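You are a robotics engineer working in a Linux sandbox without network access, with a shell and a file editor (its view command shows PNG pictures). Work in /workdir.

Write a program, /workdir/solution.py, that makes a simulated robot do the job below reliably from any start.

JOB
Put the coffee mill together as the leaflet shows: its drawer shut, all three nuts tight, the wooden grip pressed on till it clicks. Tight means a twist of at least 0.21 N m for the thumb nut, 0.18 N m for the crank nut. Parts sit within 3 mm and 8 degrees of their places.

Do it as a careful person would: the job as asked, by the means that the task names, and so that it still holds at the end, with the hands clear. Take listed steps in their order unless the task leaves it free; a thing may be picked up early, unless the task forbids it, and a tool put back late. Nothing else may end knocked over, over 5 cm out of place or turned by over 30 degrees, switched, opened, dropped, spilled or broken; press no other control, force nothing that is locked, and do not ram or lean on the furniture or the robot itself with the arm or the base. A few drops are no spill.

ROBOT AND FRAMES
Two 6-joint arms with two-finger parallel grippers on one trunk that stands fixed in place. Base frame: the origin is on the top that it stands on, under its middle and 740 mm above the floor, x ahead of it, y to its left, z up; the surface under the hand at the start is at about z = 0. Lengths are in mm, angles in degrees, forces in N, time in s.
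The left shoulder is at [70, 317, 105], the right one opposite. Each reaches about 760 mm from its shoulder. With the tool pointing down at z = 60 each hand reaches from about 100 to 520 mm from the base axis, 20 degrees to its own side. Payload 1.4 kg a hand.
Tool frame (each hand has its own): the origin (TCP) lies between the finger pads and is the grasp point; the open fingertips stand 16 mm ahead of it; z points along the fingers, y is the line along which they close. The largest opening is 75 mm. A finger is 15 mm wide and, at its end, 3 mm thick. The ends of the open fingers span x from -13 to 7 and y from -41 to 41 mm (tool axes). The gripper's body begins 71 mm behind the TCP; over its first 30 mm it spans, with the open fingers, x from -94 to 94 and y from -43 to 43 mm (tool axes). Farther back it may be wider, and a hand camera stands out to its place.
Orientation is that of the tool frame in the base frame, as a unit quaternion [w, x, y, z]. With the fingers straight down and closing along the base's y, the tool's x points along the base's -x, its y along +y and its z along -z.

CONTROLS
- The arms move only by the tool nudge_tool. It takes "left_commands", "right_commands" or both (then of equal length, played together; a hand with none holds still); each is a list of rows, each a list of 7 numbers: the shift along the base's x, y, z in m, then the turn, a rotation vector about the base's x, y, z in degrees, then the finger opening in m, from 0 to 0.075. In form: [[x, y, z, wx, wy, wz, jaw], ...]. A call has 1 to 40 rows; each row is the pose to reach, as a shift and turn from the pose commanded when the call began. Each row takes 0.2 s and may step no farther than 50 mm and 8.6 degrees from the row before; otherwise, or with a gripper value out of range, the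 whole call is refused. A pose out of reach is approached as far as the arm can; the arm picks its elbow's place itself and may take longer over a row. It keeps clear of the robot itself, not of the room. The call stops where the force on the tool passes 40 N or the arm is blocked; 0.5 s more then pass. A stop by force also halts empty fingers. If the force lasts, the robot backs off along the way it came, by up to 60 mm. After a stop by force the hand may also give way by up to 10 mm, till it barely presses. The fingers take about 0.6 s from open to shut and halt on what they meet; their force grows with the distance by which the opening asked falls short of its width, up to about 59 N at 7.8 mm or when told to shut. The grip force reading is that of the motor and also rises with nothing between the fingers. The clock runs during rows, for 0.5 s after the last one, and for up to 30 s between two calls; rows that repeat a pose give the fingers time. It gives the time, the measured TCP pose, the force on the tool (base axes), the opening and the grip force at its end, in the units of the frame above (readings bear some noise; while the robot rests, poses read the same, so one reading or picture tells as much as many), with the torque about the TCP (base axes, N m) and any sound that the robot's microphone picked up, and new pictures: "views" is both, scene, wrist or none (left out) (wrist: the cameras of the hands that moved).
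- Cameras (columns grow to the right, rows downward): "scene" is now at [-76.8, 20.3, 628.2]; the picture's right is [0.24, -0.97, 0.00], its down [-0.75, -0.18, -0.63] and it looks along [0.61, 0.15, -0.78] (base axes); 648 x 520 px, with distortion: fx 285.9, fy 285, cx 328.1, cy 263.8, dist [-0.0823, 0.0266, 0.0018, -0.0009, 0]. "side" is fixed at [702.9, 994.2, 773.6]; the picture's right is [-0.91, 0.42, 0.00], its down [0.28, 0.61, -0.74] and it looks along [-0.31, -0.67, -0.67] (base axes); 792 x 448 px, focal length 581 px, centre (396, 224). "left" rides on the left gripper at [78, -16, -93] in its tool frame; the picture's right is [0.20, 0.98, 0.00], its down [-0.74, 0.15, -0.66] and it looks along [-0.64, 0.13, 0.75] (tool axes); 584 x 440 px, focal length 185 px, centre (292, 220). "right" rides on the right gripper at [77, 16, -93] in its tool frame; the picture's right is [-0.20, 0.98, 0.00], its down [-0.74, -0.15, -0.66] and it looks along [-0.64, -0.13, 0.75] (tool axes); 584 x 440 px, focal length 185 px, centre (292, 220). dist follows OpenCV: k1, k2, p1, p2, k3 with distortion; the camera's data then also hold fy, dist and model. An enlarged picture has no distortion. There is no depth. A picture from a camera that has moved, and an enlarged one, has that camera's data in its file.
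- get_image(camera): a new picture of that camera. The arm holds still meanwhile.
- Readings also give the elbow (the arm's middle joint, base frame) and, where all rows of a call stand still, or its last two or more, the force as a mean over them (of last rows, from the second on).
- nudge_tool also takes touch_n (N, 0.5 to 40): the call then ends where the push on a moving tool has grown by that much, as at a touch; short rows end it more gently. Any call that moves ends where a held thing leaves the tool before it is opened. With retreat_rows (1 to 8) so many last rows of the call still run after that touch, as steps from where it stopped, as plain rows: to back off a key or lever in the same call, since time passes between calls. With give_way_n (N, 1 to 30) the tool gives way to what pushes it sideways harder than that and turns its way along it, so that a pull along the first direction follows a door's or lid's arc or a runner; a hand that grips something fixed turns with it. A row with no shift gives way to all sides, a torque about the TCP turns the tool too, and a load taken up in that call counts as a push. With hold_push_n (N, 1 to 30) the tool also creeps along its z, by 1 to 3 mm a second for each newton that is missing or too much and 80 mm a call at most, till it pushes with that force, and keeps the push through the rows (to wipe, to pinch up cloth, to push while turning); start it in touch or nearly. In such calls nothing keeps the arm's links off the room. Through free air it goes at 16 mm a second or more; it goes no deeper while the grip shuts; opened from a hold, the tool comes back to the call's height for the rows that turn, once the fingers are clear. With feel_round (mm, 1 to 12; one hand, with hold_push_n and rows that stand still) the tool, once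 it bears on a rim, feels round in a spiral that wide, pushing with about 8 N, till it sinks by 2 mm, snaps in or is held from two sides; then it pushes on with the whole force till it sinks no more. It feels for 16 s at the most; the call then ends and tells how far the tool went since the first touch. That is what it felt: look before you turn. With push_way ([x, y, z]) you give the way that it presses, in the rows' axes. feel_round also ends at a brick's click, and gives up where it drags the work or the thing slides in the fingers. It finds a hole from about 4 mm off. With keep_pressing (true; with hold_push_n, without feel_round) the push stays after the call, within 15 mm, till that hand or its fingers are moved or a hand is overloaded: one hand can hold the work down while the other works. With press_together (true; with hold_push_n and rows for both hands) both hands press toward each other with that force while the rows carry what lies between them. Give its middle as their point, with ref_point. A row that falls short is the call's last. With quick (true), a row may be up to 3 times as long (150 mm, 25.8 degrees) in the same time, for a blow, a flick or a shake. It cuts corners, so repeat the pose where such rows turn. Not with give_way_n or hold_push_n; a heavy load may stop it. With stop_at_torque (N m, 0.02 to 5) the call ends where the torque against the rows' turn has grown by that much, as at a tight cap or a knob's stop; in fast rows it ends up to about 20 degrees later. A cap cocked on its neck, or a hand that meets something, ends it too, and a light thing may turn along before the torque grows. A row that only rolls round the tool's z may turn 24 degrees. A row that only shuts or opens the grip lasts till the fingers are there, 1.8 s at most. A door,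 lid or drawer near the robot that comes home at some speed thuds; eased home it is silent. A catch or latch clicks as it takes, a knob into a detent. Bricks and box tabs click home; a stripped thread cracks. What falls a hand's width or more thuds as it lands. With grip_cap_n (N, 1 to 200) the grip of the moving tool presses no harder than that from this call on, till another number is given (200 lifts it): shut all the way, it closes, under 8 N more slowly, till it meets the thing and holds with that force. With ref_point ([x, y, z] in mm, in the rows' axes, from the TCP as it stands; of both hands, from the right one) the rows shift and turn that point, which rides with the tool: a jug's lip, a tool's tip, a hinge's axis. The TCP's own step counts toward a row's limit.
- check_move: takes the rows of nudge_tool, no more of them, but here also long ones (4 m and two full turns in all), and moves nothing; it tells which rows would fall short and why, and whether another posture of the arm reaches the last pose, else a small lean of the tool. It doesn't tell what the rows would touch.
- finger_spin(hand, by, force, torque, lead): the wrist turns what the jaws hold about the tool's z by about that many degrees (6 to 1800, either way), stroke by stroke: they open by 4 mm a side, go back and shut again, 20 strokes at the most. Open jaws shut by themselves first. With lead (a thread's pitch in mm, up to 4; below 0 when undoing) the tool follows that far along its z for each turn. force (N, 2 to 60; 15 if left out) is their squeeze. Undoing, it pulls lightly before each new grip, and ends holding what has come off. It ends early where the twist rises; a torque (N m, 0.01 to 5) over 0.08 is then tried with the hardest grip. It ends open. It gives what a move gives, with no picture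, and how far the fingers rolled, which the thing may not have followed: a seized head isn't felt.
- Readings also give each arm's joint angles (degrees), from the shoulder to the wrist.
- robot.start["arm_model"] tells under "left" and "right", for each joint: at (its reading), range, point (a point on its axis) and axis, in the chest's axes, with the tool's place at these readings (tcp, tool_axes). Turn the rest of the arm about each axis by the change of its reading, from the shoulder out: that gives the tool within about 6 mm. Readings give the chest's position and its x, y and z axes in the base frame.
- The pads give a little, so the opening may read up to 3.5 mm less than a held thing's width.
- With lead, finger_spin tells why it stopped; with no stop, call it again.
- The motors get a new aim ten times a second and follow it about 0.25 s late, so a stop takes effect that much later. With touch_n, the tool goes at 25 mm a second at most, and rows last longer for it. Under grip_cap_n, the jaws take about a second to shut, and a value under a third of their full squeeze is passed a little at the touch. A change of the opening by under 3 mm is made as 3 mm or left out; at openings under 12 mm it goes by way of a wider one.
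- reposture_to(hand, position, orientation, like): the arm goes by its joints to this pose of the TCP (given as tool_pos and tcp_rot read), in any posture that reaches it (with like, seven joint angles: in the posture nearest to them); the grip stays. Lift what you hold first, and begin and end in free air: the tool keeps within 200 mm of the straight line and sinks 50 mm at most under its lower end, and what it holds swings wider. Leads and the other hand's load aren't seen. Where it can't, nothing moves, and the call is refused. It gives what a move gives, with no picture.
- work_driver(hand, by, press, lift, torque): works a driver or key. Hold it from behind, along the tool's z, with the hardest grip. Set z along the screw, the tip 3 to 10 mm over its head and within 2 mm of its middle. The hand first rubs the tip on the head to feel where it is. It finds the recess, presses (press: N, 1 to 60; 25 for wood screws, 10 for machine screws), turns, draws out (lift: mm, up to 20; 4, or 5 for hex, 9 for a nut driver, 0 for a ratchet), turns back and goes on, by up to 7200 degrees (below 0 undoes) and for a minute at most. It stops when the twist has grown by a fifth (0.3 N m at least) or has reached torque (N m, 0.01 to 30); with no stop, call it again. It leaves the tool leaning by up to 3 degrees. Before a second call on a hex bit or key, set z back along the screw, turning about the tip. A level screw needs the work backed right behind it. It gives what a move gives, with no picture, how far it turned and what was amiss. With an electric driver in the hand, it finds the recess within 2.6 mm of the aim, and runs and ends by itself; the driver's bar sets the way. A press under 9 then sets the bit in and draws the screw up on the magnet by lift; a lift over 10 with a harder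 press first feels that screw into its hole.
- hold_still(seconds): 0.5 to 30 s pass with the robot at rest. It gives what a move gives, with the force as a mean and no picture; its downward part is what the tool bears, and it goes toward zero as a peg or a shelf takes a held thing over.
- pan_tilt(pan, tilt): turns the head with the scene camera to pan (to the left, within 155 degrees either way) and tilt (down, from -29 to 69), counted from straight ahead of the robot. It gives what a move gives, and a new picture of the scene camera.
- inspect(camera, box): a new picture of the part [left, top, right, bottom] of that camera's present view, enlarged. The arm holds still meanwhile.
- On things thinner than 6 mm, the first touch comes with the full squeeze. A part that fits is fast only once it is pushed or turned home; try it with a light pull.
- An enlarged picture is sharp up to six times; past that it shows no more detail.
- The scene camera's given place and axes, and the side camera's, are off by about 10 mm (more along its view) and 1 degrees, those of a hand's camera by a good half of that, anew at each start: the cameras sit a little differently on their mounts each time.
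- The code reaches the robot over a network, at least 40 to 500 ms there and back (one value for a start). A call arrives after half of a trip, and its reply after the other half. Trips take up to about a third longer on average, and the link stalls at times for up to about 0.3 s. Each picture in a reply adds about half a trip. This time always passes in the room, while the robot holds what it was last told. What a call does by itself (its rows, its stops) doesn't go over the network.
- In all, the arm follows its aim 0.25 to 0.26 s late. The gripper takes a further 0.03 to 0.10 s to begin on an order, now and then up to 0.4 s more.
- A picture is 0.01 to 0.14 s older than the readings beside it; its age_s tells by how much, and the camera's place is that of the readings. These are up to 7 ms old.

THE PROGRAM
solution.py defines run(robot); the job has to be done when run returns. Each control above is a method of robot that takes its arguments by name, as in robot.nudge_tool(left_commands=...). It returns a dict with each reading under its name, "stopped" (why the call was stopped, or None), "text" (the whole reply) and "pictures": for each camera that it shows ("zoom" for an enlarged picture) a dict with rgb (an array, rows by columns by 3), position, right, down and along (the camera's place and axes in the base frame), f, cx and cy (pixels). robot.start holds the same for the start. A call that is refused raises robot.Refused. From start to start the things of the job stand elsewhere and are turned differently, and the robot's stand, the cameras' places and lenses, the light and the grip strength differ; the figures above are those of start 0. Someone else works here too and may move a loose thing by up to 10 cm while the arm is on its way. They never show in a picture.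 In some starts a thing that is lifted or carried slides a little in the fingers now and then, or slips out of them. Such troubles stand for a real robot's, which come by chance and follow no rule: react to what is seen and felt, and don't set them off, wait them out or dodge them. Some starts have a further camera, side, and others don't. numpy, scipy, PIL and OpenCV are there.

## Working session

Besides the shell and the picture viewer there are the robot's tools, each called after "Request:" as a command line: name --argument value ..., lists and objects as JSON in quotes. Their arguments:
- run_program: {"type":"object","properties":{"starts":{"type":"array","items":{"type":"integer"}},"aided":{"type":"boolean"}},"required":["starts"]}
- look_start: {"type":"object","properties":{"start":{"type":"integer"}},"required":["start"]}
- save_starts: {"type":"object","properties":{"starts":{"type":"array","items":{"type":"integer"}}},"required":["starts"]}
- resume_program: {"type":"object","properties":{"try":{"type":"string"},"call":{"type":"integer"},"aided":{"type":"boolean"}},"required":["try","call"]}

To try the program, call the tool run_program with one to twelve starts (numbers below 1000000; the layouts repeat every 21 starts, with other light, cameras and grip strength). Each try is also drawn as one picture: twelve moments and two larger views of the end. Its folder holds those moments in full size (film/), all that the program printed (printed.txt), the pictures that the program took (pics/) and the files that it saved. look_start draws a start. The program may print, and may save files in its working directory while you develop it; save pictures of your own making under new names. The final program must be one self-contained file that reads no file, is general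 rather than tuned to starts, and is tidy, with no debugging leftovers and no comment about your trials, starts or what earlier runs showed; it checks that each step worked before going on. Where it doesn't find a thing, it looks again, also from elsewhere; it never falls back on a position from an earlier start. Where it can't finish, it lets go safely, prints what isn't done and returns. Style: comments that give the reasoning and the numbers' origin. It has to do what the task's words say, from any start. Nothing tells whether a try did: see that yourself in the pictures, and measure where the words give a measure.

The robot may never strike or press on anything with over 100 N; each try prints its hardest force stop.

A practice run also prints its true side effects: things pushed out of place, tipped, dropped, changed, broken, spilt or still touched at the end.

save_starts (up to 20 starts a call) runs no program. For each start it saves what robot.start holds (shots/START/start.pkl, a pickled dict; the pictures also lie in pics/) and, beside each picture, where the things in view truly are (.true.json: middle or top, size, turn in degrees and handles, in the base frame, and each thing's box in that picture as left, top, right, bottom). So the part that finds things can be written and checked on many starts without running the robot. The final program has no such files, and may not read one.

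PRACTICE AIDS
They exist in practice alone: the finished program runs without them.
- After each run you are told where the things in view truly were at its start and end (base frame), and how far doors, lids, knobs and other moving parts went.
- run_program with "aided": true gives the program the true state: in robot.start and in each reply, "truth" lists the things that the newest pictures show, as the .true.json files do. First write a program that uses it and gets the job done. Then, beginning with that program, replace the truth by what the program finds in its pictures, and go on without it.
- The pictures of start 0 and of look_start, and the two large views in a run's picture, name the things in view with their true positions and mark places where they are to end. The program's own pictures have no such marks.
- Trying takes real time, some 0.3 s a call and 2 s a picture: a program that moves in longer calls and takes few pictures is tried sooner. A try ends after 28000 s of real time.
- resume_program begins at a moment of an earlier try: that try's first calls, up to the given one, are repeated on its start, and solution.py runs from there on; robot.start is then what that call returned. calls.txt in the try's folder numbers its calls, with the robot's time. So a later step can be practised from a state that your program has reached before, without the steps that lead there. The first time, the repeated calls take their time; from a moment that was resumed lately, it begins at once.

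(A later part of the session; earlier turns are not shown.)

```bash
cd /workdir && cat src/g_rig.py && sed -n '/def recover/,$p' src/m_mill.py
```

```text
# --------------------------------------------------------------------------------------
# The robot. Callers give and get true poses; the calibration turns them into readings.
# --------------------------------------------------------------------------------------

class Trouble(Exception):
    """A step didn't work as planned."""


class Barred(Trouble):
    """The controller wouldn't go where a plan leads; nothing has been tried yet."""


class Arm:
    def __init__(self, side, rig):
        self.side, self.rig = side, rig
        self.q = self.read = self.aim = None                   # read joints and pose, commanded pose
        self.gap = self.buckled = None                         # read opening; whether the elbow is bent the wrong way
        self.jaw = 75.0                                        # commanded opening
        self.held = self.hold = self.grasp = None              # the thing, its pose in the tool frame, how it was taken

    def take(self, reply):
        w, *xyz = reply[self.side + "_tcp_rot"]
        R = Rotation.from_quat([*xyz, w]).as_matrix()
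        joints = joints_from_reading(self.side, reply[self.side + "_joint angles"])
        by_joints, self.buckled = forward(self.side, joints), joints[2] < FOREARM_BEND - 3
        # Both readings of the orientation are rounded, so their mean is better than either.
        self.read = pose(reply[self.side + "_tool_pos"], between(pose(R=R), by_joints, 0.5)[:3, :3])
        q = solve_arm(self.side, self.read)
        self.q, self.gap = joints if q is None else q, reply[self.side + "_finger_gap"]
        if self.aim is None:
            self.aim = self.read

    @property
    def T(self):
        return self.rig.bearings.tool(self.side, self.q)

    @property
    def other(self):
        return self.rig.arms[SIDES[self.side == "left"]]

    @property
    def true_q(self):
        return self.q + self.rig.bearings.bend(self.side, self.q)

    @property
    def aimed(self):
        """The true pose that the present command stands for."""
        q = solve_arm(self.side, self.aim)
        return self.rig.bearings.tool(self.side, self.q if q is None else q)

    def command_for(self, T):
        q = solve_arm(self.side, T)
        q = None if q is None else self.rig.bearings.reading_for(self.side, q)
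        if q is None or q[2] < FOREARM_BEND + 7:
            raise Trouble("a pose is out of reach")
        return forward(self.side, q)

    def rows(self, aims, jaws):
        return {self.side + "_commands": [[float(v) for v in (*(A[:3, 3] - self.aim[:3, 3]) / 1000, *rotvec(A @ inv(self.aim)), np.clip(jaw, 0, 75) / 1000)]
                                          for A, jaw in zip(aims, jaws)]}

    def may_reach(self, T, jaw):
        return "no clear posture" not in self.rig.robot.check_move(**self.rows([self.command_for(T)], [jaw]))["text"]

    def play(self, aims, jaws=None, pressing=False, **options):
        """Send commanded poses as rows, with an opening for each. Only a stop on torque is no trouble."""
        jaws = np.broadcast_to(self.jaw if jaws is None else jaws, len(aims))
        for first in range(0, len(aims), 40):
            part = slice(first, first + 40)
            try:
                reply = self.rig.take(self.rig.robot.nudge_tool(**self.rows(aims[part], jaws[part]), **options))
            except self.rig.robot.Refused as refusal:
                raise Trouble(f"a move was refused: {refusal}") from refusal
            self.aim, self.jaw = aims[part][-1], float(jaws[part][-1])
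            distance, angle = apart(self.aim, self.read)
            if reply["stopped"] or distance > 70 or "out of reach" in reply["text"] and (angle > 20 or not pressing and distance > 15):
                self.aim = self.read
                if "stop_at_torque" in options and re.search("torque|twist", reply["stopped"] or ""):
                    break
                raise Trouble(reply["stopped"] or ("the arm would meet the robot" if "would meet" in reply["text"] else "the arm couldn't follow"))
        return reply

    def glide(self, aims, pace=1.0, jaw=None, rest=0):
        """Run through commanded poses, easing in and out. At pace 1 a row is 40 mm or 7.5 degrees."""
        aims = [self.aim] + list(aims)
        marks = np.cumsum([0] + [max(d / 40, a / 7.5, 1e-6) for d, a in map(apart, aims, aims[1:])]) / pace
        rows = []
        for start, end in itertools.pairwise(np.linspace(0, marks[-1], math.ceil(marks[-1] / 33) + 1)):
            count = math.ceil(end - start + min(2.0, 1.5 * (end - start)))
            speeds = np.minimum(1, np.minimum(np.arange(count) + 1, count - np.arange(count)) / 3)
            for mark in start + (end - start) * np.cumsum(speeds) / speeds.sum():
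                k = min(max(np.searchsorted(marks, mark), 1), len(aims) - 1)
                rows.append(between(aims[k - 1], aims[k], (mark - marks[k - 1]) / (marks[k] - marks[k - 1])))
        if self.q[2] < FOREARM_BEND + 18:
            # From a straight arm the controller may bend the elbow either way, which shows after some 10 mm.
            count = next((k for k, q in enumerate(solve_arm(self.side, T) for T in rows) if q is not None and q[2] > FOREARM_BEND + 22), 0)
            if count:
                self.play(rows[:count], jaw)
                rows = rows[count:]
        self.unbuckle()
        return self.play(rows + rows[-1:] * rest, jaw)

    def unbuckle(self):
        if self.buckled:
            *xyz, w = Rotation.from_matrix(self.read[:3, :3]).as_quat()
            self.rig.take(self.rig.robot.reposture_to(hand=self.side, position=self.read[:3, 3].tolist(), orientation=[float(v) for v in (w, *xyz)],
                                                      like=reading_from_joints(self.side, self.q)))
            self.aim = self.read

    def line(self, *poses, speed=100, jaw=None, rest=0):
        """Straight lines through true poses, at up to `speed` mm/s."""
        return self.glide([self.command_for(T) for T in poses], speed / 200, jaw, rest)

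    def follow(self, path, pace=1.0, jaw=None, rest=0):
        """Along a path of true joint angles."""
        dense = [a + (b - a) * share for a, b in itertools.pairwise(path)
                 for share in np.linspace(0, 1, math.ceil(np.abs(b - a).max() / 4) + 2)[1:]]
        return self.glide([forward(self.side, self.rig.bearings.reading_for(self.side, q)) for q in dense], pace, jaw, rest)

    def trim(self, share=1.0):
        """Rows are relative, so a load's droop is made good by counting from where the hand is."""
        self.aim = between(self.aim, self.read, share)

    def grip(self, jaw, **options):
        return self.play([self.aim] * 2, jaw, **options)


class Rig:
    def __init__(self, robot):
        self.robot = robot
        self.arms = {side: Arm(side, self) for side in SIDES}
        self.take(robot.start)
        self.lenses = dict(robot.start["pictures"])
        self.bearings = Bearings({side: inv(self.arms[side].read) @ camera_pose(self.lenses[side]) for side in SIDES})

    def take(self, reply):
        for arm in self.arms.values():
            if arm.side + "_tool_pos" in reply:
                arm.take(reply)
        return reply

    def turn_head(self, pan, tilt):
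        reply = self.take(self.robot.pan_tilt(pan=float(pan), tilt=float(np.clip(tilt, -29, 69))))
        self.lenses["scene"] = reply["pictures"]["scene"]

    def given(self, name):
        return camera_pose(self.lenses["scene"]) if name == "scene" else self.arms[name].q.copy()

    def box_around(self, name, points):
        """The box of that camera's picture that holds these points, of the picture's own shape."""
        lens = self.lenses[name]
        size = vec(*lens["rgb"].shape[1::-1])
        if points is None:
            return [0, 0, *size]
        local = apply(inv(self.bearings.camera(name, self.given(name))), points)
        rays = np.clip(local[:, :2] / np.maximum(local[:, 2:], 10), -1.7, 1.7)
        k1, k2 = lens.get("dist", (0, 0))[:2]
        squares = (rays ** 2).sum(1, keepdims=True)
        at = rays * (1 + k1 * squares + k2 * squares ** 2) * lens["f"] + (lens["cx"], lens["cy"])
        low, high = np.clip(at.min(0), 0, size), np.clip(at.max(0), 0, size)
        half = size / 2 * np.clip(((high - low) / size).max(), 1 / 6, 1)      # sharp up to six times
        middle = np.clip((low + high) / 2, half, size - half)
        return [*(middle - half), *(middle + half)]

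    def look(self, name, points=None, around=0.0):
        """A picture, enlarged to show these points with `around` mm to spare."""
        if points is not None:
            points = np.atleast_2d(points)
            points = (points[::len(points) // 200 + 1, None] + around * np.vstack([np.eye(3), -np.eye(3)])).reshape(-1, 3)
        box = [float(v) for v in self.box_around(name, points)]
        picture = self.robot.inspect(camera=name, box=box)["pictures"]["zoom"]
        given = camera_pose(picture) if name == "scene" else self.given(name)
        view = View(picture, self.bearings.camera(name, given))
        view.name, view.given = name, given
        if name != "scene":
            view.hiders = [finger_mesh(self.arms[name].gap).at(inv(self.bearings.mount(name)))]
        return view

    def renew(self, view):
        """Bring a view's camera pose up to date with the calibration."""
        view.camera = self.bearings.camera(view.name, view.given)
        return view
    def recover(self):
        """After a trouble: take fresh readings, and give up for lost what has left the fingers."""
        for arm in self.arms.values():
            arm.trim()
            arm.play([arm.aim])
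            if arm.held and arm.gap < arm.grasp.width - 4.5:
                self.things.remove(arm.held)
                arm.held = None

    def insist(self, step, *arguments):
        """Try a step up to ten times; a move that the controller turned down counts a third.
        A way that went wrong is liked less after that."""
        troubles = bars = 0
        while True:
            self.under_way = None
            try:
                if troubles:
                    self.recover()
                if step != self.survey:
                    self.check_things()
                while True:
                    try:
                        return step(*arguments)
                    except Barred as bar:
                        self.troubled(bar)
                        bars += 1
                        if bars > 60:
                            raise
            except Exception as trouble:        # a fit or a plan may also fail numerically, and work from the next picture
                print(f"Trouble: {trouble}")
                self.troubled(trouble)
                turned_down = "meet the robot" in str(trouble) and not isinstance(trouble, Barred)
                troubles += 1 / 3 if turned_down else 1
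                if troubles >= 10:
                    raise
                if self.under_way:
                    self.shunned.append((self.under_way.side, self.under_way.tool, math.inf if self.under_way.tight and turned_down else 6))

    def troubled(self, trouble):
        pass

    def steps(self):
        def mill(span, cranks=(0,)):
            return lambda C: self.suits_mill(C, span, cranks)

        def both(C):
            return self.suits_drawer(C) and mill(70)(C)

        # A slide isn't exact, so it aims at something to spare. The leaflet has the crank over the right-hand thumb nut.
        other_cranks = (0, 90, 180, 270)
        return [("find the parts", self.survey),
                ("make way for the drawer", self.place_case, (both, self.suits_drawer)),
                ("put the drawer in", self.insert_drawer),
                ("shut the drawer", self.shut_drawer),
                ("bring the case within reach", self.place_case, (mill(70), mill(50)), (mill(70, other_cranks), mill(50, other_cranks))),
                *((f"put the {kind.name} on", self.fit, kind) for kind in (BURR, SPINDLE, WASHER, CONE, SLEEVE, HOPPER)),
                ("tighten the first thumb nut", self.fasten_thumb_nut, -STUD_OUT),
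                ("tighten the second thumb nut", self.fasten_thumb_nut, STUD_OUT),
                *((f"put the {kind.name} on", self.fit, kind) for kind in (COVER, GRIND_RING, LOCK_RING)),
                ("put the crank arm on", self.fit_crank),
                ("tighten the crank nut", self.fasten_crank_nut),
                ("press the wooden grip on", self.fit_grip),
                ("see that the drawer is still shut", self.check_drawer)]

    def stand_clear(self):
        """Put down whatever is held, and draw both hands back."""
        for arm in self.arms.values():
            try:
                self.recover()
                if arm.held:
                    self.put_away(arm)
                self.park(arm)
            except Exception as trouble:
                print(f"The {arm.side} hand couldn't be cleared: {trouble}")


def run(robot):
    mill = Mill(robot)
    steps = mill.steps()
    try:
        while steps:
            mill.insist(*steps[0][1:])
            print("Done:", steps.pop(0)[0])
    except Exception:
        print("Not done:", "; ".join(step[0] for step in steps))
    mill.stand_clear()
```

```bash
cd /workdir && for s in 96 100; do echo == $s; grep -n -i "trouble\|meet" runs/039_start$s/log.txt | cut -c1-220 | head -30; done; cat lg
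```

```text
== 96
291:   !! #555 992s nudge_tool None ['right hand out of reach, approached as far as the arm can: row 9 (row 9: the arm would meet the other arm; short by 6.0 mm and 0.0 degrees)', "right joints allow a turn about the too
292:   !! #556 993s nudge_tool None ['left hand out of reach, approached as far as the arm can: row 2 (row 2: the arm would meet the other arm; short by 17.0 mm and 2.0 degrees)', "left joints allow a turn about the tool
293:  TROUBLE #556 993s the arm would meet the robot ['fit', 'put_on', 'travel', 'follow', 'glide', 'play']
294:   !! #560 997s nudge_tool None ['left hand out of reach, approached as far as the arm can: row 1 (row 1: the arm would meet the other arm; short by 13.0 mm and 2.0 degrees)', "left joints allow a turn about the tool
295:  TROUBLE #560 997s the arm would meet the robot ['fit', 'put_on', 'travel', 'follow', 'glide', 'play']
296:   !! #564 1001s nudge_tool None ['left hand out of reach, approached as far as the arm can: row 1 (row 1: the arm would meet the other arm; short by 14.0 mm and 2.0 degrees)', "left joints allow a turn about the too
297:  TROUBLE #564 1001s the arm would meet the robot ['fit', 'put_on', 'travel', 'follow', 'glide', 'play']
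298:   !! #568 1005s nudge_tool None ['left hand out of reach, approached as far as the arm can: row 1 (row 1: the arm would meet the other arm; short by 12.0 mm and 2.0 degrees)', "left joints allow a turn about the too
299:  TROUBLE #568 1005s the arm would meet the robot ['fit', 'put_on', 'travel', 'follow', 'glide', 'play']
300:   !! #572 1008s nudge_tool None ['left hand out of reach, approached as far as the arm can: row 1 (row 1: the arm would meet the other arm; short by 14.0 mm and 2.0 degrees)', "left joints allow a turn about the too
301:  TROUBLE #572 1008s the arm would meet the robot ['fit', 'put_on', 'travel', 'follow', 'glide', 'play']
302:   !! #576 1012s nudge_tool None ['left hand out of reach, approached as far as the arm can: row 1 (row 1: the arm would meet the other arm; short by 13.0 mm and 2.0 degrees)', "left joints allow a turn about the too
303:  TROUBLE #576 1012s the arm would meet the robot ['fit', 'put_on', 'travel', 'follow', 'glide', 'play']
304:   !! #580 1016s nudge_tool None ['left hand out of reach, approached as far as the arm can: row 1 (row 1: the arm would meet the other arm; short by 13.0 mm and 2.0 degrees)', "left joints allow a turn about the too
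305:  TROUBLE #580 1016s the arm would meet the robot ['fit', 'put_on', 'travel', 'follow', 'glide', 'play']
306:   !! #584 1020s nudge_tool None ['left hand out of reach, approached as far as the arm can: row 1 (row 1: the arm would meet the other arm; short by 14.0 mm and 2.0 degrees)', "left joints allow a turn about the too
307:  TROUBLE #584 1020s the arm would meet the robot ['fit', 'put_on', 'travel', 'follow', 'glide', 'play']
308:   !! #588 1024s nudge_tool None ['left hand out of reach, approached as far as the arm can: row 1 (row 1: the arm would meet the other arm; short by 12.0 mm and 2.0 degrees)', "left joints allow a turn about the too
309:  TROUBLE #588 1024s the arm would meet the robot ['fit', 'put_on', 'travel', 'follow', 'glide', 'play']
310:   !! #592 1028s nudge_tool None ['left hand out of reach, approached as far as the arm can: row 1 (row 1: the arm would meet the other arm; short by 12.0 mm and 2.0 degrees)', "left joints allow a turn about the too
311:  TROUBLE #592 1028s the arm would meet the robot ['fit', 'put_on', 'travel', 'follow', 'glide', 'play']
312:   !! #596 1032s nudge_tool None ['left hand out of reach, approached as far as the arm can: row 1 (row 1: the arm would meet the other arm; short by 13.0 mm and 2.0 degrees)', "left joints allow a turn about the too
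313:  TROUBLE #596 1032s the arm would meet the robot ['fit', 'put_on', 'travel', 'follow', 'glide', 'play']
314:   !! #600 1036s nudge_tool None ['left hand out of reach, approached as far as the arm can: row 1 (row 1: the arm would meet the other arm; short by 11.0 mm and 2.0 degrees)', "left joints allow a turn about the too
315:  TROUBLE #600 1036s the arm would meet the robot ['fit', 'put_on', 'travel', 'follow', 'glide', 'play']
316:   !! #604 1040s nudge_tool None ['left hand out of reach, approached as far as the arm can: row 1 (row 1: the arm would meet the other arm; short by 14.0 mm and 2.0 degrees)', "left joints allow a turn about the too
317:  TROUBLE #604 1040s the arm would meet the robot ['fit', 'put_on', 'travel', 'follow', 'glide', 'play']
318:   !! #608 1043s nudge_tool None ['left hand out of reach, approached as far as the arm can: row 1 (row 1: the arm would meet the other arm; short by 13.0 mm and 2.0 degrees)', "left joints allow a turn about the too
319:  TROUBLE #608 1043s the arm would meet the robot ['fit', 'put_on', 'travel', 'follow', 'glide', 'play']
320:   !! #612 1047s nudge_tool None ['left hand out of reach, approached as far as the arm can: row 1 (row 1: the arm would meet the other arm; short by 13.0 mm and 2.0 degrees)', "left joints allow a turn about the too
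== 100
168:  TROUBLE #298 499s the hopper sticks on its way ['fit', 'put_on', 'w', 'feel_in']
324:   !! #606 1119s nudge_tool None ['left hand out of reach, approached as far as the arm can: row 8 (row 8: the arm would meet the other arm; short by 4.0 mm and 1.0 degrees)', "left joints allow a turn about the tool
325:   !! #607 1120s nudge_tool None ['right hand out of reach, approached as far as the arm can: row 1 (row 1: the arm would meet the other arm; short by 12.0 mm and 2.0 degrees)', "right joints allow a turn about the t
326:  TROUBLE #607 1120s the arm would meet the robot ['fit_crank', 'fit', 'put_on', 'travel', 'follow', 'glide', 'play']
327:   !! #611 1127s nudge_tool None ['right hand out of reach, approached as far as the arm can: row 1 (row 1: the arm would meet the other arm; short by 13.0 mm and 2.0 degrees)', "right joints allow a turn about the t
328:  TROUBLE #611 1127s the arm would meet the robot ['fit_crank', 'fit', 'put_on', 'travel', 'follow', 'glide', 'play']
329:   !! #615 1133s nudge_tool None ['right hand out of reach, approached as far as the arm can: row 1 (row 1: the arm would meet the other arm; short by 13.0 mm and 2.0 degrees)', "right joints allow a turn about the t
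330:  TROUBLE #615 1133s the arm would meet the robot ['fit_crank', 'fit', 'put_on', 'travel', 'follow', 'glide', 'play']
331:   !! #619 1139s nudge_tool None ['right hand out of reach, approached as far as the arm can: row 1 (row 1: the arm would meet the other arm; short by 14.0 mm and 2.0 degrees)', "right joints allow a turn about the t
332:  TROUBLE #619 1139s the arm would meet the robot ['fit_crank', 'fit', 'put_on', 'travel', 'follow', 'glide', 'play']
333:   !! #623 1146s nudge_tool None ['right hand out of reach, approached as far as the arm can: row 1 (row 1: the arm would meet the other arm; short by 13.0 mm and 2.0 degrees)', "right joints allow a turn about the t
334:  TROUBLE #623 1146s the arm would meet the robot ['fit_crank', 'fit', 'put_on', 'travel', 'follow', 'glide', 'play']
335:   !! #627 1152s nudge_tool None ['right hand out of reach, approached as far as the arm can: row 1 (row 1: the arm would meet the other arm; short by 14.0 mm and 2.0 degrees)', "right joints allow a turn about the t
336:  TROUBLE #627 1152s the arm would meet the robot ['fit_crank', 'fit', 'put_on', 'travel', 'follow', 'glide', 'play']
337:   !! #631 1159s nudge_tool None ['right hand out of reach, approached as far as the arm can: row 1 (row 1: the arm would meet the other arm; short by 14.0 mm and 2.0 degrees)', "right joints allow a turn about the t
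338:  TROUBLE #631 1159s the arm would meet the robot ['fit_crank', 'fit', 'put_on', 'travel', 'follow', 'glide', 'play']
339:   !! #635 1165s nudge_tool None ['right hand out of reach, approached as far as the arm can: row 1 (row 1: the arm would meet the other arm; short by 13.0 mm and 2.0 degrees)', "right joints allow a turn about the t
340:  TROUBLE #635 1165s the arm would meet the robot ['fit_crank', 'fit', 'put_on', 'travel', 'follow', 'glide', 'play']
341:   !! #639 1171s nudge_tool None ['right hand out of reach, approached as far as the arm can: row 1 (row 1: the arm would meet the other arm; short by 13.0 mm and 2.0 degrees)', "right joints allow a turn about the t
342:  TROUBLE #639 1171s the arm would meet the robot ['fit_crank', 'fit', 'put_on', 'travel', 'follow', 'glide', 'play']
343:   !! #643 1178s nudge_tool None ['right hand out of reach, approached as far as the arm can: row 1 (row 1: the arm would meet the other arm; short by 13.0 mm and 2.0 degrees)', "right joints allow a turn about the t
344:  TROUBLE #643 1178s the arm would meet the robot ['fit_crank', 'fit', 'put_on', 'travel', 'follow', 'glide', 'play']
345:   !! #647 1184s nudge_tool None ['right hand out of reach, approached as far as the arm can: row 1 (row 1: the arm would meet the other arm; short by 13.0 mm and 2.0 degrees)', "right joints allow a turn about the t
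346:  TROUBLE #647 1184s the arm would meet the robot ['fit_crank', 'fit', 'put_on', 'travel', 'follow', 'glide', 'play']
347:   !! #651 1191s nudge_tool None ['right hand out of reach, approached as far as the arm can: row 1 (row 1: the arm would meet the other arm; short by 13.0 mm and 2.0 degrees)', "right joints allow a turn about the t
348:  TROUBLE #651 1191s the arm would meet the robot ['fit_crank', 'fit', 'put_on', 'travel', 'follow', 'glide', 'play']
349:   !! #655 1197s nudge_tool None ['right hand out of reach, approached as far as the arm can: row 1 (row 1: the arm would meet the other arm; short by 14.0 mm and 2.0 degrees)', "right joints allow a turn about the t
350:  TROUBLE #655 1197s the arm would meet the robot ['fit_crank', 'fit', 'put_on', 'travel', 'follow', 'glide', 'play']
351:   !! #659 1204s nudge_tool None ['right hand out of reach, approached as far as the arm can: row 1 (row 1: the arm would meet the other arm; short by 13.0 mm and 2.0 degrees)', "right joints allow a turn about the t
352:  TROUBLE #659 1204s the arm would meet the robot ['fit_crank', 'fit', 'put_on', 'travel', 'follow', 'glide', 'play']
#!/usr/bin/env python3
import sys,re
L=open('/workdir/runs/%s/log.txt'%sys.argv[1]).read().split('\n')
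a=sys.argv[2] if len(sys.argv)>2 else 'STEP 0'; b=sys.argv[3] if len(sys.argv)>3 else 'zzzz'
on=False
for l in L:
    if a in l: on=True
    elif on and b in l: break
    if not on or re.search(r'sight_case.*fit|sight_fingers.*fit|sight_loose.*scene => fit|^   state',l): continue
    if 'sink' in l and 'True' in l and '-s' not in sys.argv: continue
    m=re.search(r'stroke (\d+).*twist (\S+)',l)
    if m and int(m[1])%12!=2 and float(m[2])<0.17 and "TIGHT" not in l: continue
    print(re.sub(r' +',' ',l)[:170])
```

```bash
cd /workdir && cat tmp/ed.py && cat src/x_dev.py && grep -n "state\|STEP" runs/039_start96/log.txt | tail -6 && grep -n "state\|STEP" runs/039_start100/log.txt | tail -4
```

```text
def sub(p,a,b,n=1):
    p='/workdir/src/'+p+'.py'; s=open(p).read(); assert a in s,(p,a); open(p,'w').write(s.replace(a,b,n))
def cut(p,a,b,new=''):
    """replace from the start of a up to (not including) b"""
    p='/workdir/src/'+p+'.py'; s=open(p).read(); i=s.index(a); j=s.index(b,i) if b else len(s); open(p,'w').write(s[:i]+new+s[j:])


# ---- development only ----
import pickle, os, traceback
np.set_printoptions(precision=1,suppress=True,linewidth=220)
_LOG=open('log.txt','a')
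_CALLS=open('replies.txt','a')
def log(*a):
    print(*a,file=_LOG,flush=True)
def truth_things(t):
    t=t['things'] if isinstance(t,dict) else t
    out={}
    for x in t: out[x['name']+('2' if x['name'] in out else '')]=x
    return out
TRUTH={}; _T0=time.time()
class Spy:
    def __init__(s,robot):
        s._r=robot; s.start=robot.start; s.Refused=robot.Refused; s.n=0; s.calls=0; s.clock=0; s.truth=robot.start.get('truth'); s.last=robot.start
        if s.truth: TRUTH.update(truth_things(s.truth))
    def __getattr__(s,name):
        f=getattr(s._r,name)
        def call(**k):
            r=f(**k); s.calls+=1; s.clock=r.get('clock',s.clock)
            if 'left_tool_pos' in r: s.last=r
            if r.get('truth'): s.truth=r['truth']; TRUTH.update(truth_things(s.truth))
            extra=[l for l in r['text'].split('\n') if not l.startswith(('left_','right_','chest','clock','head pan','truth'))] if name not in('inspect','get_image') else []
            side='left' if 'left_commands' in k else 'right' if 'right_commands' in k else None
            print('#%d %.1f [%.0f] %s'%(s.calls,s.clock,time.time()-_T0,name),[len(v) if isinstance(v,list) else v for v in k.values()],[l[:400] for l in extra],
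                  side and name!='check_move' and (side,r[side+'_tool_pos'],r[side+'_force'],r[side+'_finger_gap'],r[side+'_grasp_force'],r[side+'_joint angles']),file=_CALLS,flush=True)
            if r.get('stopped') or name!='check_move' and any(w in r['text'] for w in ('sound','heard','click','thud','crack','reach')): log('   !! #%d %.0fs %s'%(s.calls,s.clock,name),r.get('stopped'),[e[:200] for e in extra])
            return r
        return call
_look=Rig.look
def _look2(self,name,points=None,around=0.0):
    v=_look(self,name,points,around); s=self.robot; v.n=s.n
    d=dict(f=v.f,cx=v.centre[0]+.5,cy=v.centre[1]+.5,camera=v.camera,name=name,given=v.given,x=self.bearings.x.copy(),P=self.bearings.P.astype(np.float32),mounts=self.bearings.mounts,truth=s.truth,call=s.calls,
           q={k:a.q for k,a in self.arms.items()},gap={k:a.gap for k,a in self.arms.items()},T={k:a.T for k,a in self.arms.items()},
           things=[(t.kind.name,t.T) for t in getattr(self,'things',[])],
           png=cv2.imencode('.jpg',v.rgb[...,::-1],[cv2.IMWRITE_JPEG_QUALITY,97])[1])
    pickle.dump(d,open('v%03d.pkl'%s.n,'wb')); s.n+=1
    return v
Rig.look=_look2
NAMES={'mill case':(CASE,(0,8)),'grounds drawer':(DRAWER,(0,-33.5)),'outer burr':(BURR,(0,0)),'steel spindle':(SPINDLE,(0,0)),'thrust washer':(WASHER,(0,0)),'cone burr':(CONE,(0,0)),'spindle sleeve':(SLEEVE,(0,0)),'red hopper':(HOPPER,(0,0)),'hopper cover':(COVER,(0,0)),'notched grind ring':(GRIND_RING,(0,0)),'lock ring':(LOCK_RING,(0,0)),'crank arm':(CRANK,(-34.5,0)),'thumb nut':(THUMB_NUT,(0,0)),'thumb nut2':(THUMB_NUT,(0,0)),'crank nut':(CRANK_NUT,(0,0)),'wooden crank grip':(GRIP,(0,0))}
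def true_pose(n,t=None):
    t=t or TRUTH[n]; k,off=NAMES[n]
    return flat(*t['centre'][:2],t['yaw'],t['foot_top_z'][0])@pose((*off,0))
def truth_of(b,thing):
    """the true pose of a thing in the true case's frame, from the newest picture"""
    c=[(norm(vec(*x['centre'])-thing.middle),x) for x in b.robot.truth or [] if x['name'] in NAMES and NAMES[x['name']][0] is thing.kind]
    if not c or 'mill case' not in TRUTH: return ''
    x=min(c,key=lambda c:c[0])[1]; T=inv(true_pose('mill case'))@true_pose(x['name'],x)
    return 'TRUE %s yaw %.0f tilt %s'%(T[:3,3],yaw_of(T),x['tilt'])
def _d(x):
    if isinstance(x,Thing): return x.kind.name
    if isinstance(x,Kind): return x.name
    if isinstance(x,Arm): return x.side
    if isinstance(x,Way): return 'way(%s lean %.0f w%.0f score %.0f extra %s blk %s)'%(x.side,math.degrees(math.acos(np.clip(-x.grasp.tool[2,2],-1,1))),x.grasp.width,x.score,x.extra if np.isscalar(x.extra) else '',[t.kind.name for t in x.blockers])
    if isinstance(x,Fit): return 'fit(%.2f n%d s%.1f %s)'%(x.cover,x.count,x.strain,x.step)
    if isinstance(x,np.ndarray) and x.size==3: return str(x)
    if isinstance(x,tuple): return ' '.join(map(_d,x)).strip()
    if isinstance(x,(str,bool,type(None))): return str(x)
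    if isinstance(x,(int,float)): return '%.1f'%x
    return ''
def _at(b): return '#%d %.0fs'%(b.robot.calls,b.robot.clock)
def _after(cls,name):
    f=getattr(cls,name)
    def w(self,*a,**k):
        r=f(self,*a,**k); t=next((x for x in a if isinstance(x,Thing)),None) or next((x.held for x in a if isinstance(x,Arm)),None)
        log('      %s v%d #%d'%(name,self.robot.n-1,self.robot.calls),_d(a),'=>',_d(r),truth_of(self,t) if t and name in('sight_seated','sight_tilt') else ''); return r
    setattr(cls,name,w)
def _before(cls,name):
    f=getattr(cls,name)
    def w(self,*a,**k):
        log('  >',name,_at(self),'cpu %.0f'%time.process_time(),_d(a)); return f(self,*a,**k)
    setattr(cls,name,w)
for _n in ('sight_case','sight_fingers','sight_loose','sight_seated','sight_held','sight_tilt','sight_spindle'): _after(Bench,_n)
for _n in ('take_thing','put_down','rake','slide_case','clear','put_away','find_all','confirm','forget','reach_crank','screw','swing_crank','feel_in'): _before(Mill,_n)
_adopt=Survey.adopt
def _adopt2(self,t):
    _adopt(self,t); log('      FOUND',t.kind.name,t.middle,'%.0f'%yaw_of(t.T),'v%d'%(self.robot.n-1))
Survey.adopt=_adopt2
_sink=Hands.sink
def _sink2(self,arm,T,*a,**k):
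    C=inv(self.bearings.case()); H=arm.hold if arm.held else np.eye(4); p0=(C@arm.T@H)[:3,3]; r=_sink(self,arm,T,*a,**k)
    log('        sink #%d'%self.robot.calls,r,p0,'->',(C@arm.T@H)[:3,3],'short %.1f'%(arm.T[2,3]-T[2,3]),'F',self.robot.last[arm.side+'_force']); return r
Hands.sink=_sink2
def _stroked(self,nut,arm,helper,tight,angle):
    k=self.k=getattr(self,'k',0)+1 if nut.turned>130 else 0
    if self.robot.truth and (tight or k%6==2): self.robot.get_image(camera='scene')
    log('        stroke',k,_at(self),'twist %.2f gap %.1f turned %.2f %s %.0f'%(self.robot.last[arm.side+'_torque'][2],arm.gap,nut.turned/360,'TIGHT' if tight else '',angle),'lag',(arm.aimed-arm.T)[:3,3],'%.1f'%rotvec(arm.aim@inv(arm.read))[2],'z %.1f'%nut.seat[2,3],helper and (helper.aimed-helper.T)[:3,3] if helper else '',truth_of(self,nut) if tight or k%6==2 else '')
Mill.stroked=_stroked
def _troubled(self,t):
    log('  TROUBLE',_at(self),t,[f.name for f in traceback.extract_tb(t.__traceback__)][1:])
    if not isinstance(t,Trouble): log('CRASH',traceback.format_exc())
Mill.troubled=_troubled
def _shared():
    g=globals(); out={n:v for n,v in g.items() if isinstance(v,(Kind,type)) and n[0]!='_'}
    for k,gs in GRASPS.items(): out.update({'%s/%d'%(k.name,i):x for i,x in enumerate(gs+SHIFTS.get(k,[]))})
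    return out
def dump(b,tag):
    b.take(b.robot.hold_still(seconds=0.5)); ids={id(v):n for n,v in _shared().items()}; ids[id(b.robot)]='robot'
    class P(pickle.Pickler):
        def persistent_id(s,o): return ids.get(id(o))
    lenses=b.lenses; b.lenses={n:{k:(v if k!='rgb' else np.broadcast_to(np.uint8(0),v.shape[:2]+(0,))) for k,v in l.items()} for n,l in lenses.items()}
    P(open('state_%s.pkl'%tag,'wb')).dump((b,TRUTH,b.robot.calls,b.robot.n)); b.lenses=lenses
def load_state(f,robot):
    sh=_shared(); sh['robot']=robot
    class U(pickle.Unpickler):
        def persistent_load(s,n): return sh[n]
    b,t,robot.calls,robot.n=U(open(f,'rb')).load(); TRUTH.update(t)
    b.__dict__.setdefault('refuted',[])
    for x in b.things: x.__dict__.setdefault('faint',False)
    return b
def report(b):
    if not b.robot.truth: return
    b.robot.get_image(camera='scene')
    for t in b.things:
        if t.seat is not None: log('END',t.kind.name,truth_of(b,t))
def drive(b,first=0,last=99):
    steps=b.steps()
    try:
        for k,step in list(enumerate(steps))[first:last]:
            log('STEP',k,step[0],_at(b),'cpu %.0f'%time.process_time(),'real %.0f'%(time.time()-_T0)); b.insist(*step[1:]); dump(b,k+1); log('   state',k+1,'call',b.robot.calls)
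        log('ALL DONE',_at(b))
    except Trouble as e: log('FAILED',_at(b),e); print('FAILED',e)
    except Exception: log('CRASH',_at(b),traceback.format_exc()); print('CRASH'); return
    b.stand_clear(); report(b); import resource; log('FINISHED',_at(b),'rss',resource.getrusage(resource.RUSAGE_SELF).ru_maxrss//1024,'cpu %.0f'%time.process_time(),'real %.0f'%(time.time()-_T0))
def run(robot):
    drive(Mill(Spy(robot)))
251:   state 13 call 490
252:STEP 13 put the hopper cover on #490 882s cpu 56 real 1148
270:   state 14 call 520
271:STEP 14 put the grind ring on #520 930s cpu 59 real 1204
285:   state 15 call 543
286:STEP 15 put the lock ring on #543 973s cpu 62 real 1248
302:   state 15 call 569
303:STEP 15 put the lock ring on #569 1054s cpu 57 real 1341
318:   state 16 call 592
319:STEP 16 put the crank arm on #592 1094s cpu 59 real 1373
```

```bash
cd /workdir && cat tmp/why.py tmp/sim.py; cat src/j_grasps.py
```

```text
import sys; argv=sys.argv[1:]; sys.argv=sys.argv[:1]
from tmp.sim import *
def why(b,thing,grasps=None,n=3):
    J=Judge(b,[thing]); out=[]
    for side in SIDES:
        res=[]
        for gi,gr in enumerate(grasps or GRASPS[thing.kind]):
            for turn in likes(thing.kind,thing.T):
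                tool=thing.T@turn@gr.tool; ps=[tool,backed_off(tool,40)]; sl=min(slack(side,T) for T in ps)
                if sl<1: res.append((-200+sl,gi,'slack')); continue
                gs=[J.rooms[side].gaps(q,J.rooms[side].balls(q,gr.opening)) for q in [solve_arm(side,T) for T in ps]]; gp=np.min(gs,0)
                res.append((round(gp.min(),1),gi,'ball %d/%d'%(gp.argmin(),len(gp)),round(heading(-tool[:3,0]))))
        print('  ',side,sorted(res,key=lambda r:-r[0])[:n])
def upto(k,n):
    b=Fake(k)
    for st in b.steps()[:n]: b.insist(*st[1:])
    return b
"""Kinematic dry run of the whole job with perfect sight."""
from tmp.fake import *
import traceback
LEAF=pickle.load(open('/workdir/tmp/leaf.pkl','rb'))
def true_pose(t):
    k,off=NAMES[t['name']]
    if k is GRIP: return flat(*t['centre'][:2],t['yaw'])@pose(-apply(GRIP.stances[0],GRIP.middle)*(1,1,0))@GRIP.stances[0]
    return flat(*t['centre'][:2],t['yaw'],t['foot_top_z'][0])@pose((*off,0))
OUT=[]
def say(*a): OUT.append(' '.join(map(str,a))); V and print(*a,flush=True)
class Fake(Mill):
    def __init__(s,k,jig=0):
        T,table,start,mounts=LEAF[k]; s.robot=None; s.arms={x:Arm(x,s) for x in SIDES}; s.take(start); s.bearings=Bearings(mounts); s.things=[]; s.table=table; s.clock=0; s.width={}; s.refuted=[]; s.shunned=[]; s.under_way=None
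        rng=np.random.default_rng(jig); G=flat(*rng.normal(0,6,2),rng.normal(0,1)) if jig else np.eye(4)
        for t in L[str(k)]:
            th=Thing(NAMES[t['name']][0],G@true_pose(t),s); s.things.append(th)
            if th.kind is CASE: s.bearings.forget_case(th.lying,1,1)
            if th.kind is SPINDLE: s.things.append(Thing(BLOCK,flat(*th.lying[:2,3],yaw_of(th.lying)),s))
        s.things.append(Thing(LEAFLET,T,s))
    def survey(s):
        for arm in s.arms.values():
            arm.line(shifted(arm.T,20*Z)); arm.follow([arm.true_q,solve_arm(arm.side,parked(arm.side,arm.q[0]))],rest=1)
        s.park()
    def check_things(s): s.clock+=1.5
    def find_case(s,name): s.clock+=1; return True
    def sight_loose(s,t,name): s.clock+=1; return (None,Fit(t.T))
    def lay(s,*a): pass
    def sight_tilt(s,*a): pass
    def sight_seated(s,t,*a): s.clock+=1; return Fit(t.T)
    def sight_held(s,arm,*a,**k): s.clock+=1; return Fit(arm.held.T)
    def close_on(s,arm,grasp,*a,**k): s.width[arm.side]=grasp.width; return Mill.close_on(s,arm,grasp,*a,**k)
    def sight_spindle(s,n): return None
    def reach_crank(s,way): s.width[way.side]=way.grasp.width; say('      crank hold',D(way),'crank %.0f'%s.crank, 'CRANKED'*(abs(s.crank)>20)); return Mill.reach_crank(s,way)
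    def rake(s,t,way): s.width[way.side]=0; say('      RAKE',t.kind.name,D(way),t.middle[:2],way.extra); Mill.rake(s,t,way)
    def stroked(s,nut,*a): s.turns=nut.turned/360
    def screw(s,nut,way,helper=None): say('      screw',D(way)); s.turns=0; s.span=way.extra; Mill.screw(s,nut,way,helper)
    def take_thing(s,t,way): say('      take',t.kind.name,D(way),t.middle[:2]); Mill.take_thing(s,t,way)
    def put_down(s,way): say('      PUT DOWN',s.arms[way.side].held.kind.name,way.goal[:2,3]); Mill.put_down(s,way)
    def slide_case(s,way): say('      SLIDE',D(way),s.bearings.case()[:2,3],round(yaw_of(s.bearings.case())),'->',way.goal[:2,3],round(yaw_of(way.goal))); Mill.slide_case(s,way)
    def swing_crank(s,g,b): say('      SWING %.0f'%s.crank,g); Mill.swing_crank(s,g,b)
    def troubled(s,t): say('   TROUBLE',t,[f.name for f in traceback.extract_tb(t.__traceback__)][1:])
def D(x): return '(%s lean %.0f sc %.0f %s)'%(x.side,math.degrees(math.acos(np.clip(-x.grasp.tool[2,2],-1,1))),x.score,x.extra if np.isscalar(x.extra) else '')
def play(self,aims,jaws=None,pressing=False,**o):
    b=self.rig; jaws=np.broadcast_to(self.jaw if jaws is None else jaws,len(aims)); b.clock+=0.2*len(aims)+0.8; prev=self.aim; f=3 if o.get('quick') else 1
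    who=[x.name for x in traceback.extract_stack()][-5:-1]
    for A in aims:
        d,a=apart(prev,A); prev=A
        if d>50*f or a>8.6*f: say('   STEP TOO LONG',round(d),round(a,1),who)
        if slack(self.side,A)<-4 : say('   REACH',round(slack(self.side,A)),who); break
    self.aim=self.read=aims[-1]; self.q=solve_arm(self.side,self.aim); self.jaw=float(jaws[-1])
    if self.jaw>self.gap or self.jaw>b.width.get(self.side,0): self.gap=self.jaw
    else: self.gap=max(b.width.get(self.side,0)-1,0)
    self.buckled=False
    other=self.other; g=least_gap(b.arm_balls(self.side,self.true_q,self.gap),b.arm_balls(other.side,other.true_q,other.gap))
    if g<0: say('   ARMS TOUCH',round(g),who)
    return dict(text='click',stopped='torque' if 'stop_at_torque' in o and b.turns>6 else None)
Arm.play=play
def may_reach(self,T,jaw):
    room=self.rig.room(self); c=room.crowding(room.balls(solve_arm(self.side,T),jaw)); return 55-c>float(os.environ.get('GAP',15))
Arm.may_reach=may_reach
g['print']=lambda *a:None
def go(k,jig=0):
    OUT.clear(); b=Fake(k,jig); t0=time.process_time(); ok=True
    for step in b.steps():
        say('  ',step[0],'%.0fs cpu %.0f'%(b.clock,time.process_time()-t0))
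        try: b.insist(*step[1:])
        except Trouble as e: say('FAILED',step[0],e); ok=False; break
        except Exception: say('CRASH',traceback.format_exc()); ok=False; break
    if ok: b.stand_clear()
    txt='\n'.join(OUT); open(f'/workdir/tmp/sim{k}.txt','w').write(txt+'\n')
    print(k,'OK' if ok else OUT[-1][-600:],'sim %.0f cpu %.0f'%(b.clock,time.process_time()-t0),{w:txt.count(w) for w in ('PUT DOWN','RAKE','SLIDE','SWING','CRANKED','would meet','TROUBLE','TOO LONG','REACH','TOUCH') if w in txt},flush=True)
    return b
V=False
if __name__=='__main__':
    V=len(sys.argv)==2
    for k in sys.argv[1:]: go(*map(int,k.split(':')))


# --------------------------------------------------------------------------------------
# How each part can be gripped, and how it goes on.
# --------------------------------------------------------------------------------------

class Grasp:
    """The tool's pose in a part's frame, the width between the pads, and how much it is disliked."""

    def __init__(self, width, tool, cost=0.0, opening=None):
        self.width, self.tool, self.cost = width, tool, cost
        self.opening = min(75.0, width + 16) if opening is None else opening


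def pinch(width, low, depth, lean, facing=0.0, point=(0, 0), cost=0.0):
    """The fingertips go down to `low`; the pads bear on `depth` mm above that, over `point`."""
    R = tool_rot(facing, lean)
    # The pad's middle line runs 19 degrees off the tool's z, and the tip is 11 mm wide.
    beyond = min(depth / 2 * math.tan(math.radians(lean - 19)), 10)
    tip = vec(*point, low + 5.5 * abs(math.sin(math.radians(lean)))) + beyond * along(facing)
    return Grasp(width, pose(tip - R @ FINGER_TIP, R), cost + max(-lean, 0) / 10 + max(lean - 45, 0) / 10)


def pinch_at(width, point, lean, facing=0.0, cost=0.0):
    """A point is taken in the middle of the pads, 7 mm from their tips."""
    R = tool_rot(facing, lean)
    return Grasp(width, pose(point - R @ (-2, 0, FINGER_TIP[2] - 7), R), cost)


def clear_of(kind, grasps, play=2):
    """The grasps in which nothing but the pads touches the part."""
    blocks = placed_blocks(kind.blocks, np.eye(4))

    def clear(grasp, gap):
        balls = hand_balls(gap, vec(78, 0, -93))
        return gaps_to(blocks, np.c_[apply(grasp.tool, balls[:, :3]), balls[:, 3]]).min() > 0.3

    return [grasp for grasp in grasps if clear(grasp, grasp.width + play) and clear(grasp, grasp.opening)]


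# Above the spindle the arm needs a lean of 35 or more. Past 48 the camera meets the table,
# unless the fingertips stay higher. Much lean also reaches farthest; leaning back reaches nearest.
LEANS = (-33, -20, 0, 15, 28, 35, 41, 47)
ROUND = range(0, 360, 15)
GRASPS = {kind: [pinch(*numbers, lean) for lean in LEANS] for kind, numbers in (
    (WASHER, (19, 1.5, 6)), (CONE, (24, 1.5, 4)), (SLEEVE, (18, 8, 14)), (THUMB_NUT, (28.8, 5, 8)), (COVER, (58, 8.5, 7)),
    (GRIND_RING, (37, 2, 9)), (LOCK_RING, (26, 1.5, 6)), (CRANK_NUT, (27.4, 4, 10)), (BURR, (35.4, 10, 10)))}
GRASPS[COVER].append(pinch(58, 10, 4, 50, cost=2))
GRASPS[BURR].append(pinch(35.4, 13, 6, 51, cost=2))
GRASPS[SPINDLE] = clear_of(SPINDLE, [pinch(6, low, 25, lean, cost=abs(lean - 35) / 10) for low in (52, 72) for lean in (-10, 10, 25, 40, 55, 70)], 3)
GRASPS[HOPPER] = clear_of(HOPPER, [pinch(57, low, depth, lean, facing, cost=cost) for facing in range(0, 180, 15) for low, depth, leans, cost in (
    (25, 20, (15, 35, 45, 54), 0), (35, 20, (0, 45, 59), 1), (46, 9, (64,), 3)) for lean in leans])
GRASPS[CRANK] = clear_of(CRANK, [pinch(14, 1.5, 8, lean, facing, (32, 0)) for facing in (0, 180) for lean in LEANS]
                         + [pinch(23.8, 2.5, 10, lean, facing, cost=3) for facing in ROUND for lean in (0, 35, 46)]
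                         + [pinch(8, 13, 12, lean, facing, (CRANK_THROW, 0), 9) for facing in ROUND for lean in (20, 50)])
# The grip lies on its side, so the lean on the mill is that on the table and 85 more.
GRASPS[GRIP] = ([pinch_at(24, (0, 0, 10), lean) for lean in (55, 65, 75, 85, 100, 115, 130)]
                + [pinch_at(24, (0, 0, 10), -lean, 180) for lean in (50, 65, 80, 95, 115)])
# The drawer goes in held across its box or, less firmly, by its front: 7.5 mm thick, and 11.3 below the box's rim.
GRASPS[DRAWER] = clear_of(DRAWER, [pinch(55, 18, 15, lean, facing, (0, y), y / 10) for lean in (-20, 0, 20, 35, 45, 52)
                                   for facing in (90, 270) for y in (14, 24, 34, 46)]
                          + [pinch(9.5, 37, 6, lean, facing, (0, -3.8), 6) for lean in (-15, 0, 15, 30, 45, 57) for facing in (0, 180)])
# Grasps that only serve to put a part elsewhere: the drawer by whichever end is in reach, the grip by its ends.
SHIFTS = {DRAWER: clear_of(DRAWER, [pinch(55, 24, 10, lean, facing, (0, y), 7) for lean in (45, 55) for facing in (90, 270) for y in (60, 82)]
                           + [pinch(width, low, 7, lean, facing + turn, point, 12) for lean in (45, 55) for turn in (0, 180) for width, low, facing, point in (
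                               (9.5, 34, 0, (-22, -2.5)), (9.5, 34, 0, (22, -2.5)), (3.4, 26, 0, (0, 94.3)), (18.5, 19, 90, (0, -24)))]),
          GRIP: [Grasp(38, inv(GRIP.stances[0]) @ pinch(38, 7, 12, lean, facing, (19, 0)).tool, 8, 50) for lean in LEANS for facing in (90, 270)]}
# It is shut by the knob: pinched, or else pushed with the side of the shut fingers.
DRAWER_SHUTS = (clear_of(DRAWER, [pinch(18.5, 19, 8, lean, facing, (0, -24)) for lean in (-25, -12, 0, 15, 40, 52) for facing in (90, 270)])
                + [Grasp(0, pinch(0, 17, 10, lean, facing, (0, -33.5)).tool, 6, 0) for lean in (-15, 0, 20, 35, 48) for facing in (0, 180)])
# The case can't be lifted. It is slid, pinched between the burr's recess and the top's edge.
CASE_GRASPS = [pinch(41.2, 82.5, 6, lean, facing, (0, y)) for lean in (-15, 0, 15, 30, 42, 52) for facing in (0, 180) for y in (-39.2, 39.2)]
# In the crank's frame: holding its pin, turning it by the grip, and squeezing the grip on against its underside.
PIN_GRASPS = [pinch_at(8, (CRANK_THROW, 0, 23), lean, facing) for lean in (50, 70, 90) for facing in ROUND]
KNOB_GRASPS = [pinch_at(27, (CRANK_THROW, 0, 34), lean, facing) for lean in (50, 70, 90) for facing in ROUND]
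SQUEEZES = [Grasp(48, pose((CRANK_THROW, 0, 26), tool_rot(facing, 90) @ rz(roll)) @ pose((3, 0, -3)), opening=75) for facing in ROUND for roll in (-90, 90)]
# Holes by which a thing out of reach can be raked in: their middles and radii.
HOOKS = {kind: [((0, 0, kind.height), 4.8)] for kind in (WASHER, THUMB_NUT, COVER, GRIND_RING, LOCK_RING)}
HOOKS.update({BURR: [((0, 0, BURR.height), 13.9)], CRANK: [((0, 0, 13.6), 4)], HOPPER: [((x, 0, 5.2), 4.9) for x in (-STUD_OUT, STUD_OUT)],
              DRAWER: [((0, y, 35.4), 20) for y in (24, 48, 72)]})


def likes(kind, T=None):
    """The turns about its own axis that leave a part as it was; none count while it lies on its side."""
    lying = T is not None and 45 < tilt_of(T) < 135
    return [pose(R=rz(turn)) for turn in ([0] if lying else range(0, 360, kind.period or 15))]


def backed_off(T, distance):
    """The pose from which the tool comes in: between straight above and straight behind."""
    return shifted(T, distance * unit(2 * Z - T[:3, 2]))


class Fitting:
    """How a part goes on; all heights are those of its bottom. It ends at `seat`, may catch at the
    `gates` unless it is within `capture` mm, and is let go at `release`. Where its turn matters,
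    a miss is also answered with the `twists`."""

    def __init__(self, seat, gates, capture, release=None, twists=(0,), hover=None):
        self.seat, self.gates, self.capture, self.twists = seat, gates, capture, twists
        self.release = seat if release is None else release
        self.hover = gates[0] + 12 if hover is None else hover


SPINDLE_TOP, SQUARE_END = SPINDLE_FOOT + SPINDLE_LENGTH, SPINDLE_FOOT + SQUARE_TOP
DRAWER_SEAT = pose((0, -54.9, 14))
# The first three rings slide the last of their way, since the hand can't follow them down the spindle.
FITTINGS = {BURR: Fitting(HEX_FLOOR, [CASE_TOP], 1.3, twists=(0, 0, 3, -3)),
            SPINDLE: Fitting(SPINDLE_FOOT, [HEX_FLOOR], 1.3, hover=114),
            WASHER: Fitting(85, [SPINDLE_TOP, SQUARE_END], 3, 140),
            CONE: Fitting(93, [SPINDLE_TOP, SQUARE_END], 3, 140),
            SLEEVE: Fitting(115, [SPINDLE_TOP, SQUARE_END], 3, 162),
            HOPPER: Fitting(CASE_TOP, [STUD_TOP], 1.6, twists=(0, 0, 1.5, -1.5), hover=SPINDLE_TOP + 8),
            THUMB_NUT: Fitting(94.6, [STUD_TOP], 1.5, 102.3),
            COVER: Fitting(142, [SPINDLE_TOP, SQUARE_END, 147.3], 2.5),
            GRIND_RING: Fitting(158, [SPINDLE_TOP, SQUARE_END], 3, 159.5),
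            LOCK_RING: Fitting(170, [SPINDLE_TOP, SQUARE_END], 3, 171.5),
            CRANK: Fitting(178, [SPINDLE_TOP, SQUARE_END], 1.2, twists=(0, 0, 14, -14, 30, -30)),
            CRANK_NUT: Fitting(191.4, [SPINDLE_TOP], 1.5, 198),
            GRIP: Fitting(188, [206], 1.4, 194)}


def seat_of(kind, crank=0.0, stud=0.0):
    """A part's place in the case's frame, when the crank points that way."""
    if kind is DRAWER:
        return DRAWER_SEAT
    T = flat(stud, 0, crank if kind in (CRANK, GRIP) else 0, FITTINGS[kind].seat)
    return T @ pose((CRANK_THROW, 0, 0)) if kind is GRIP else T


def mill_blocks(C, before, crank=0.0):
    """The case at C with the parts that go on before this one. The thumb nuts hide beside the hopper."""
    kinds = itertools.takewhile(lambda kind: kind is not before, [DRAWER, *FITTINGS])
    return [placed_blocks(CASE.blocks, C)] + [placed_blocks(kind.blocks, C @ seat_of(kind, crank)) for kind in kinds if kind is not THUMB_NUT]
```

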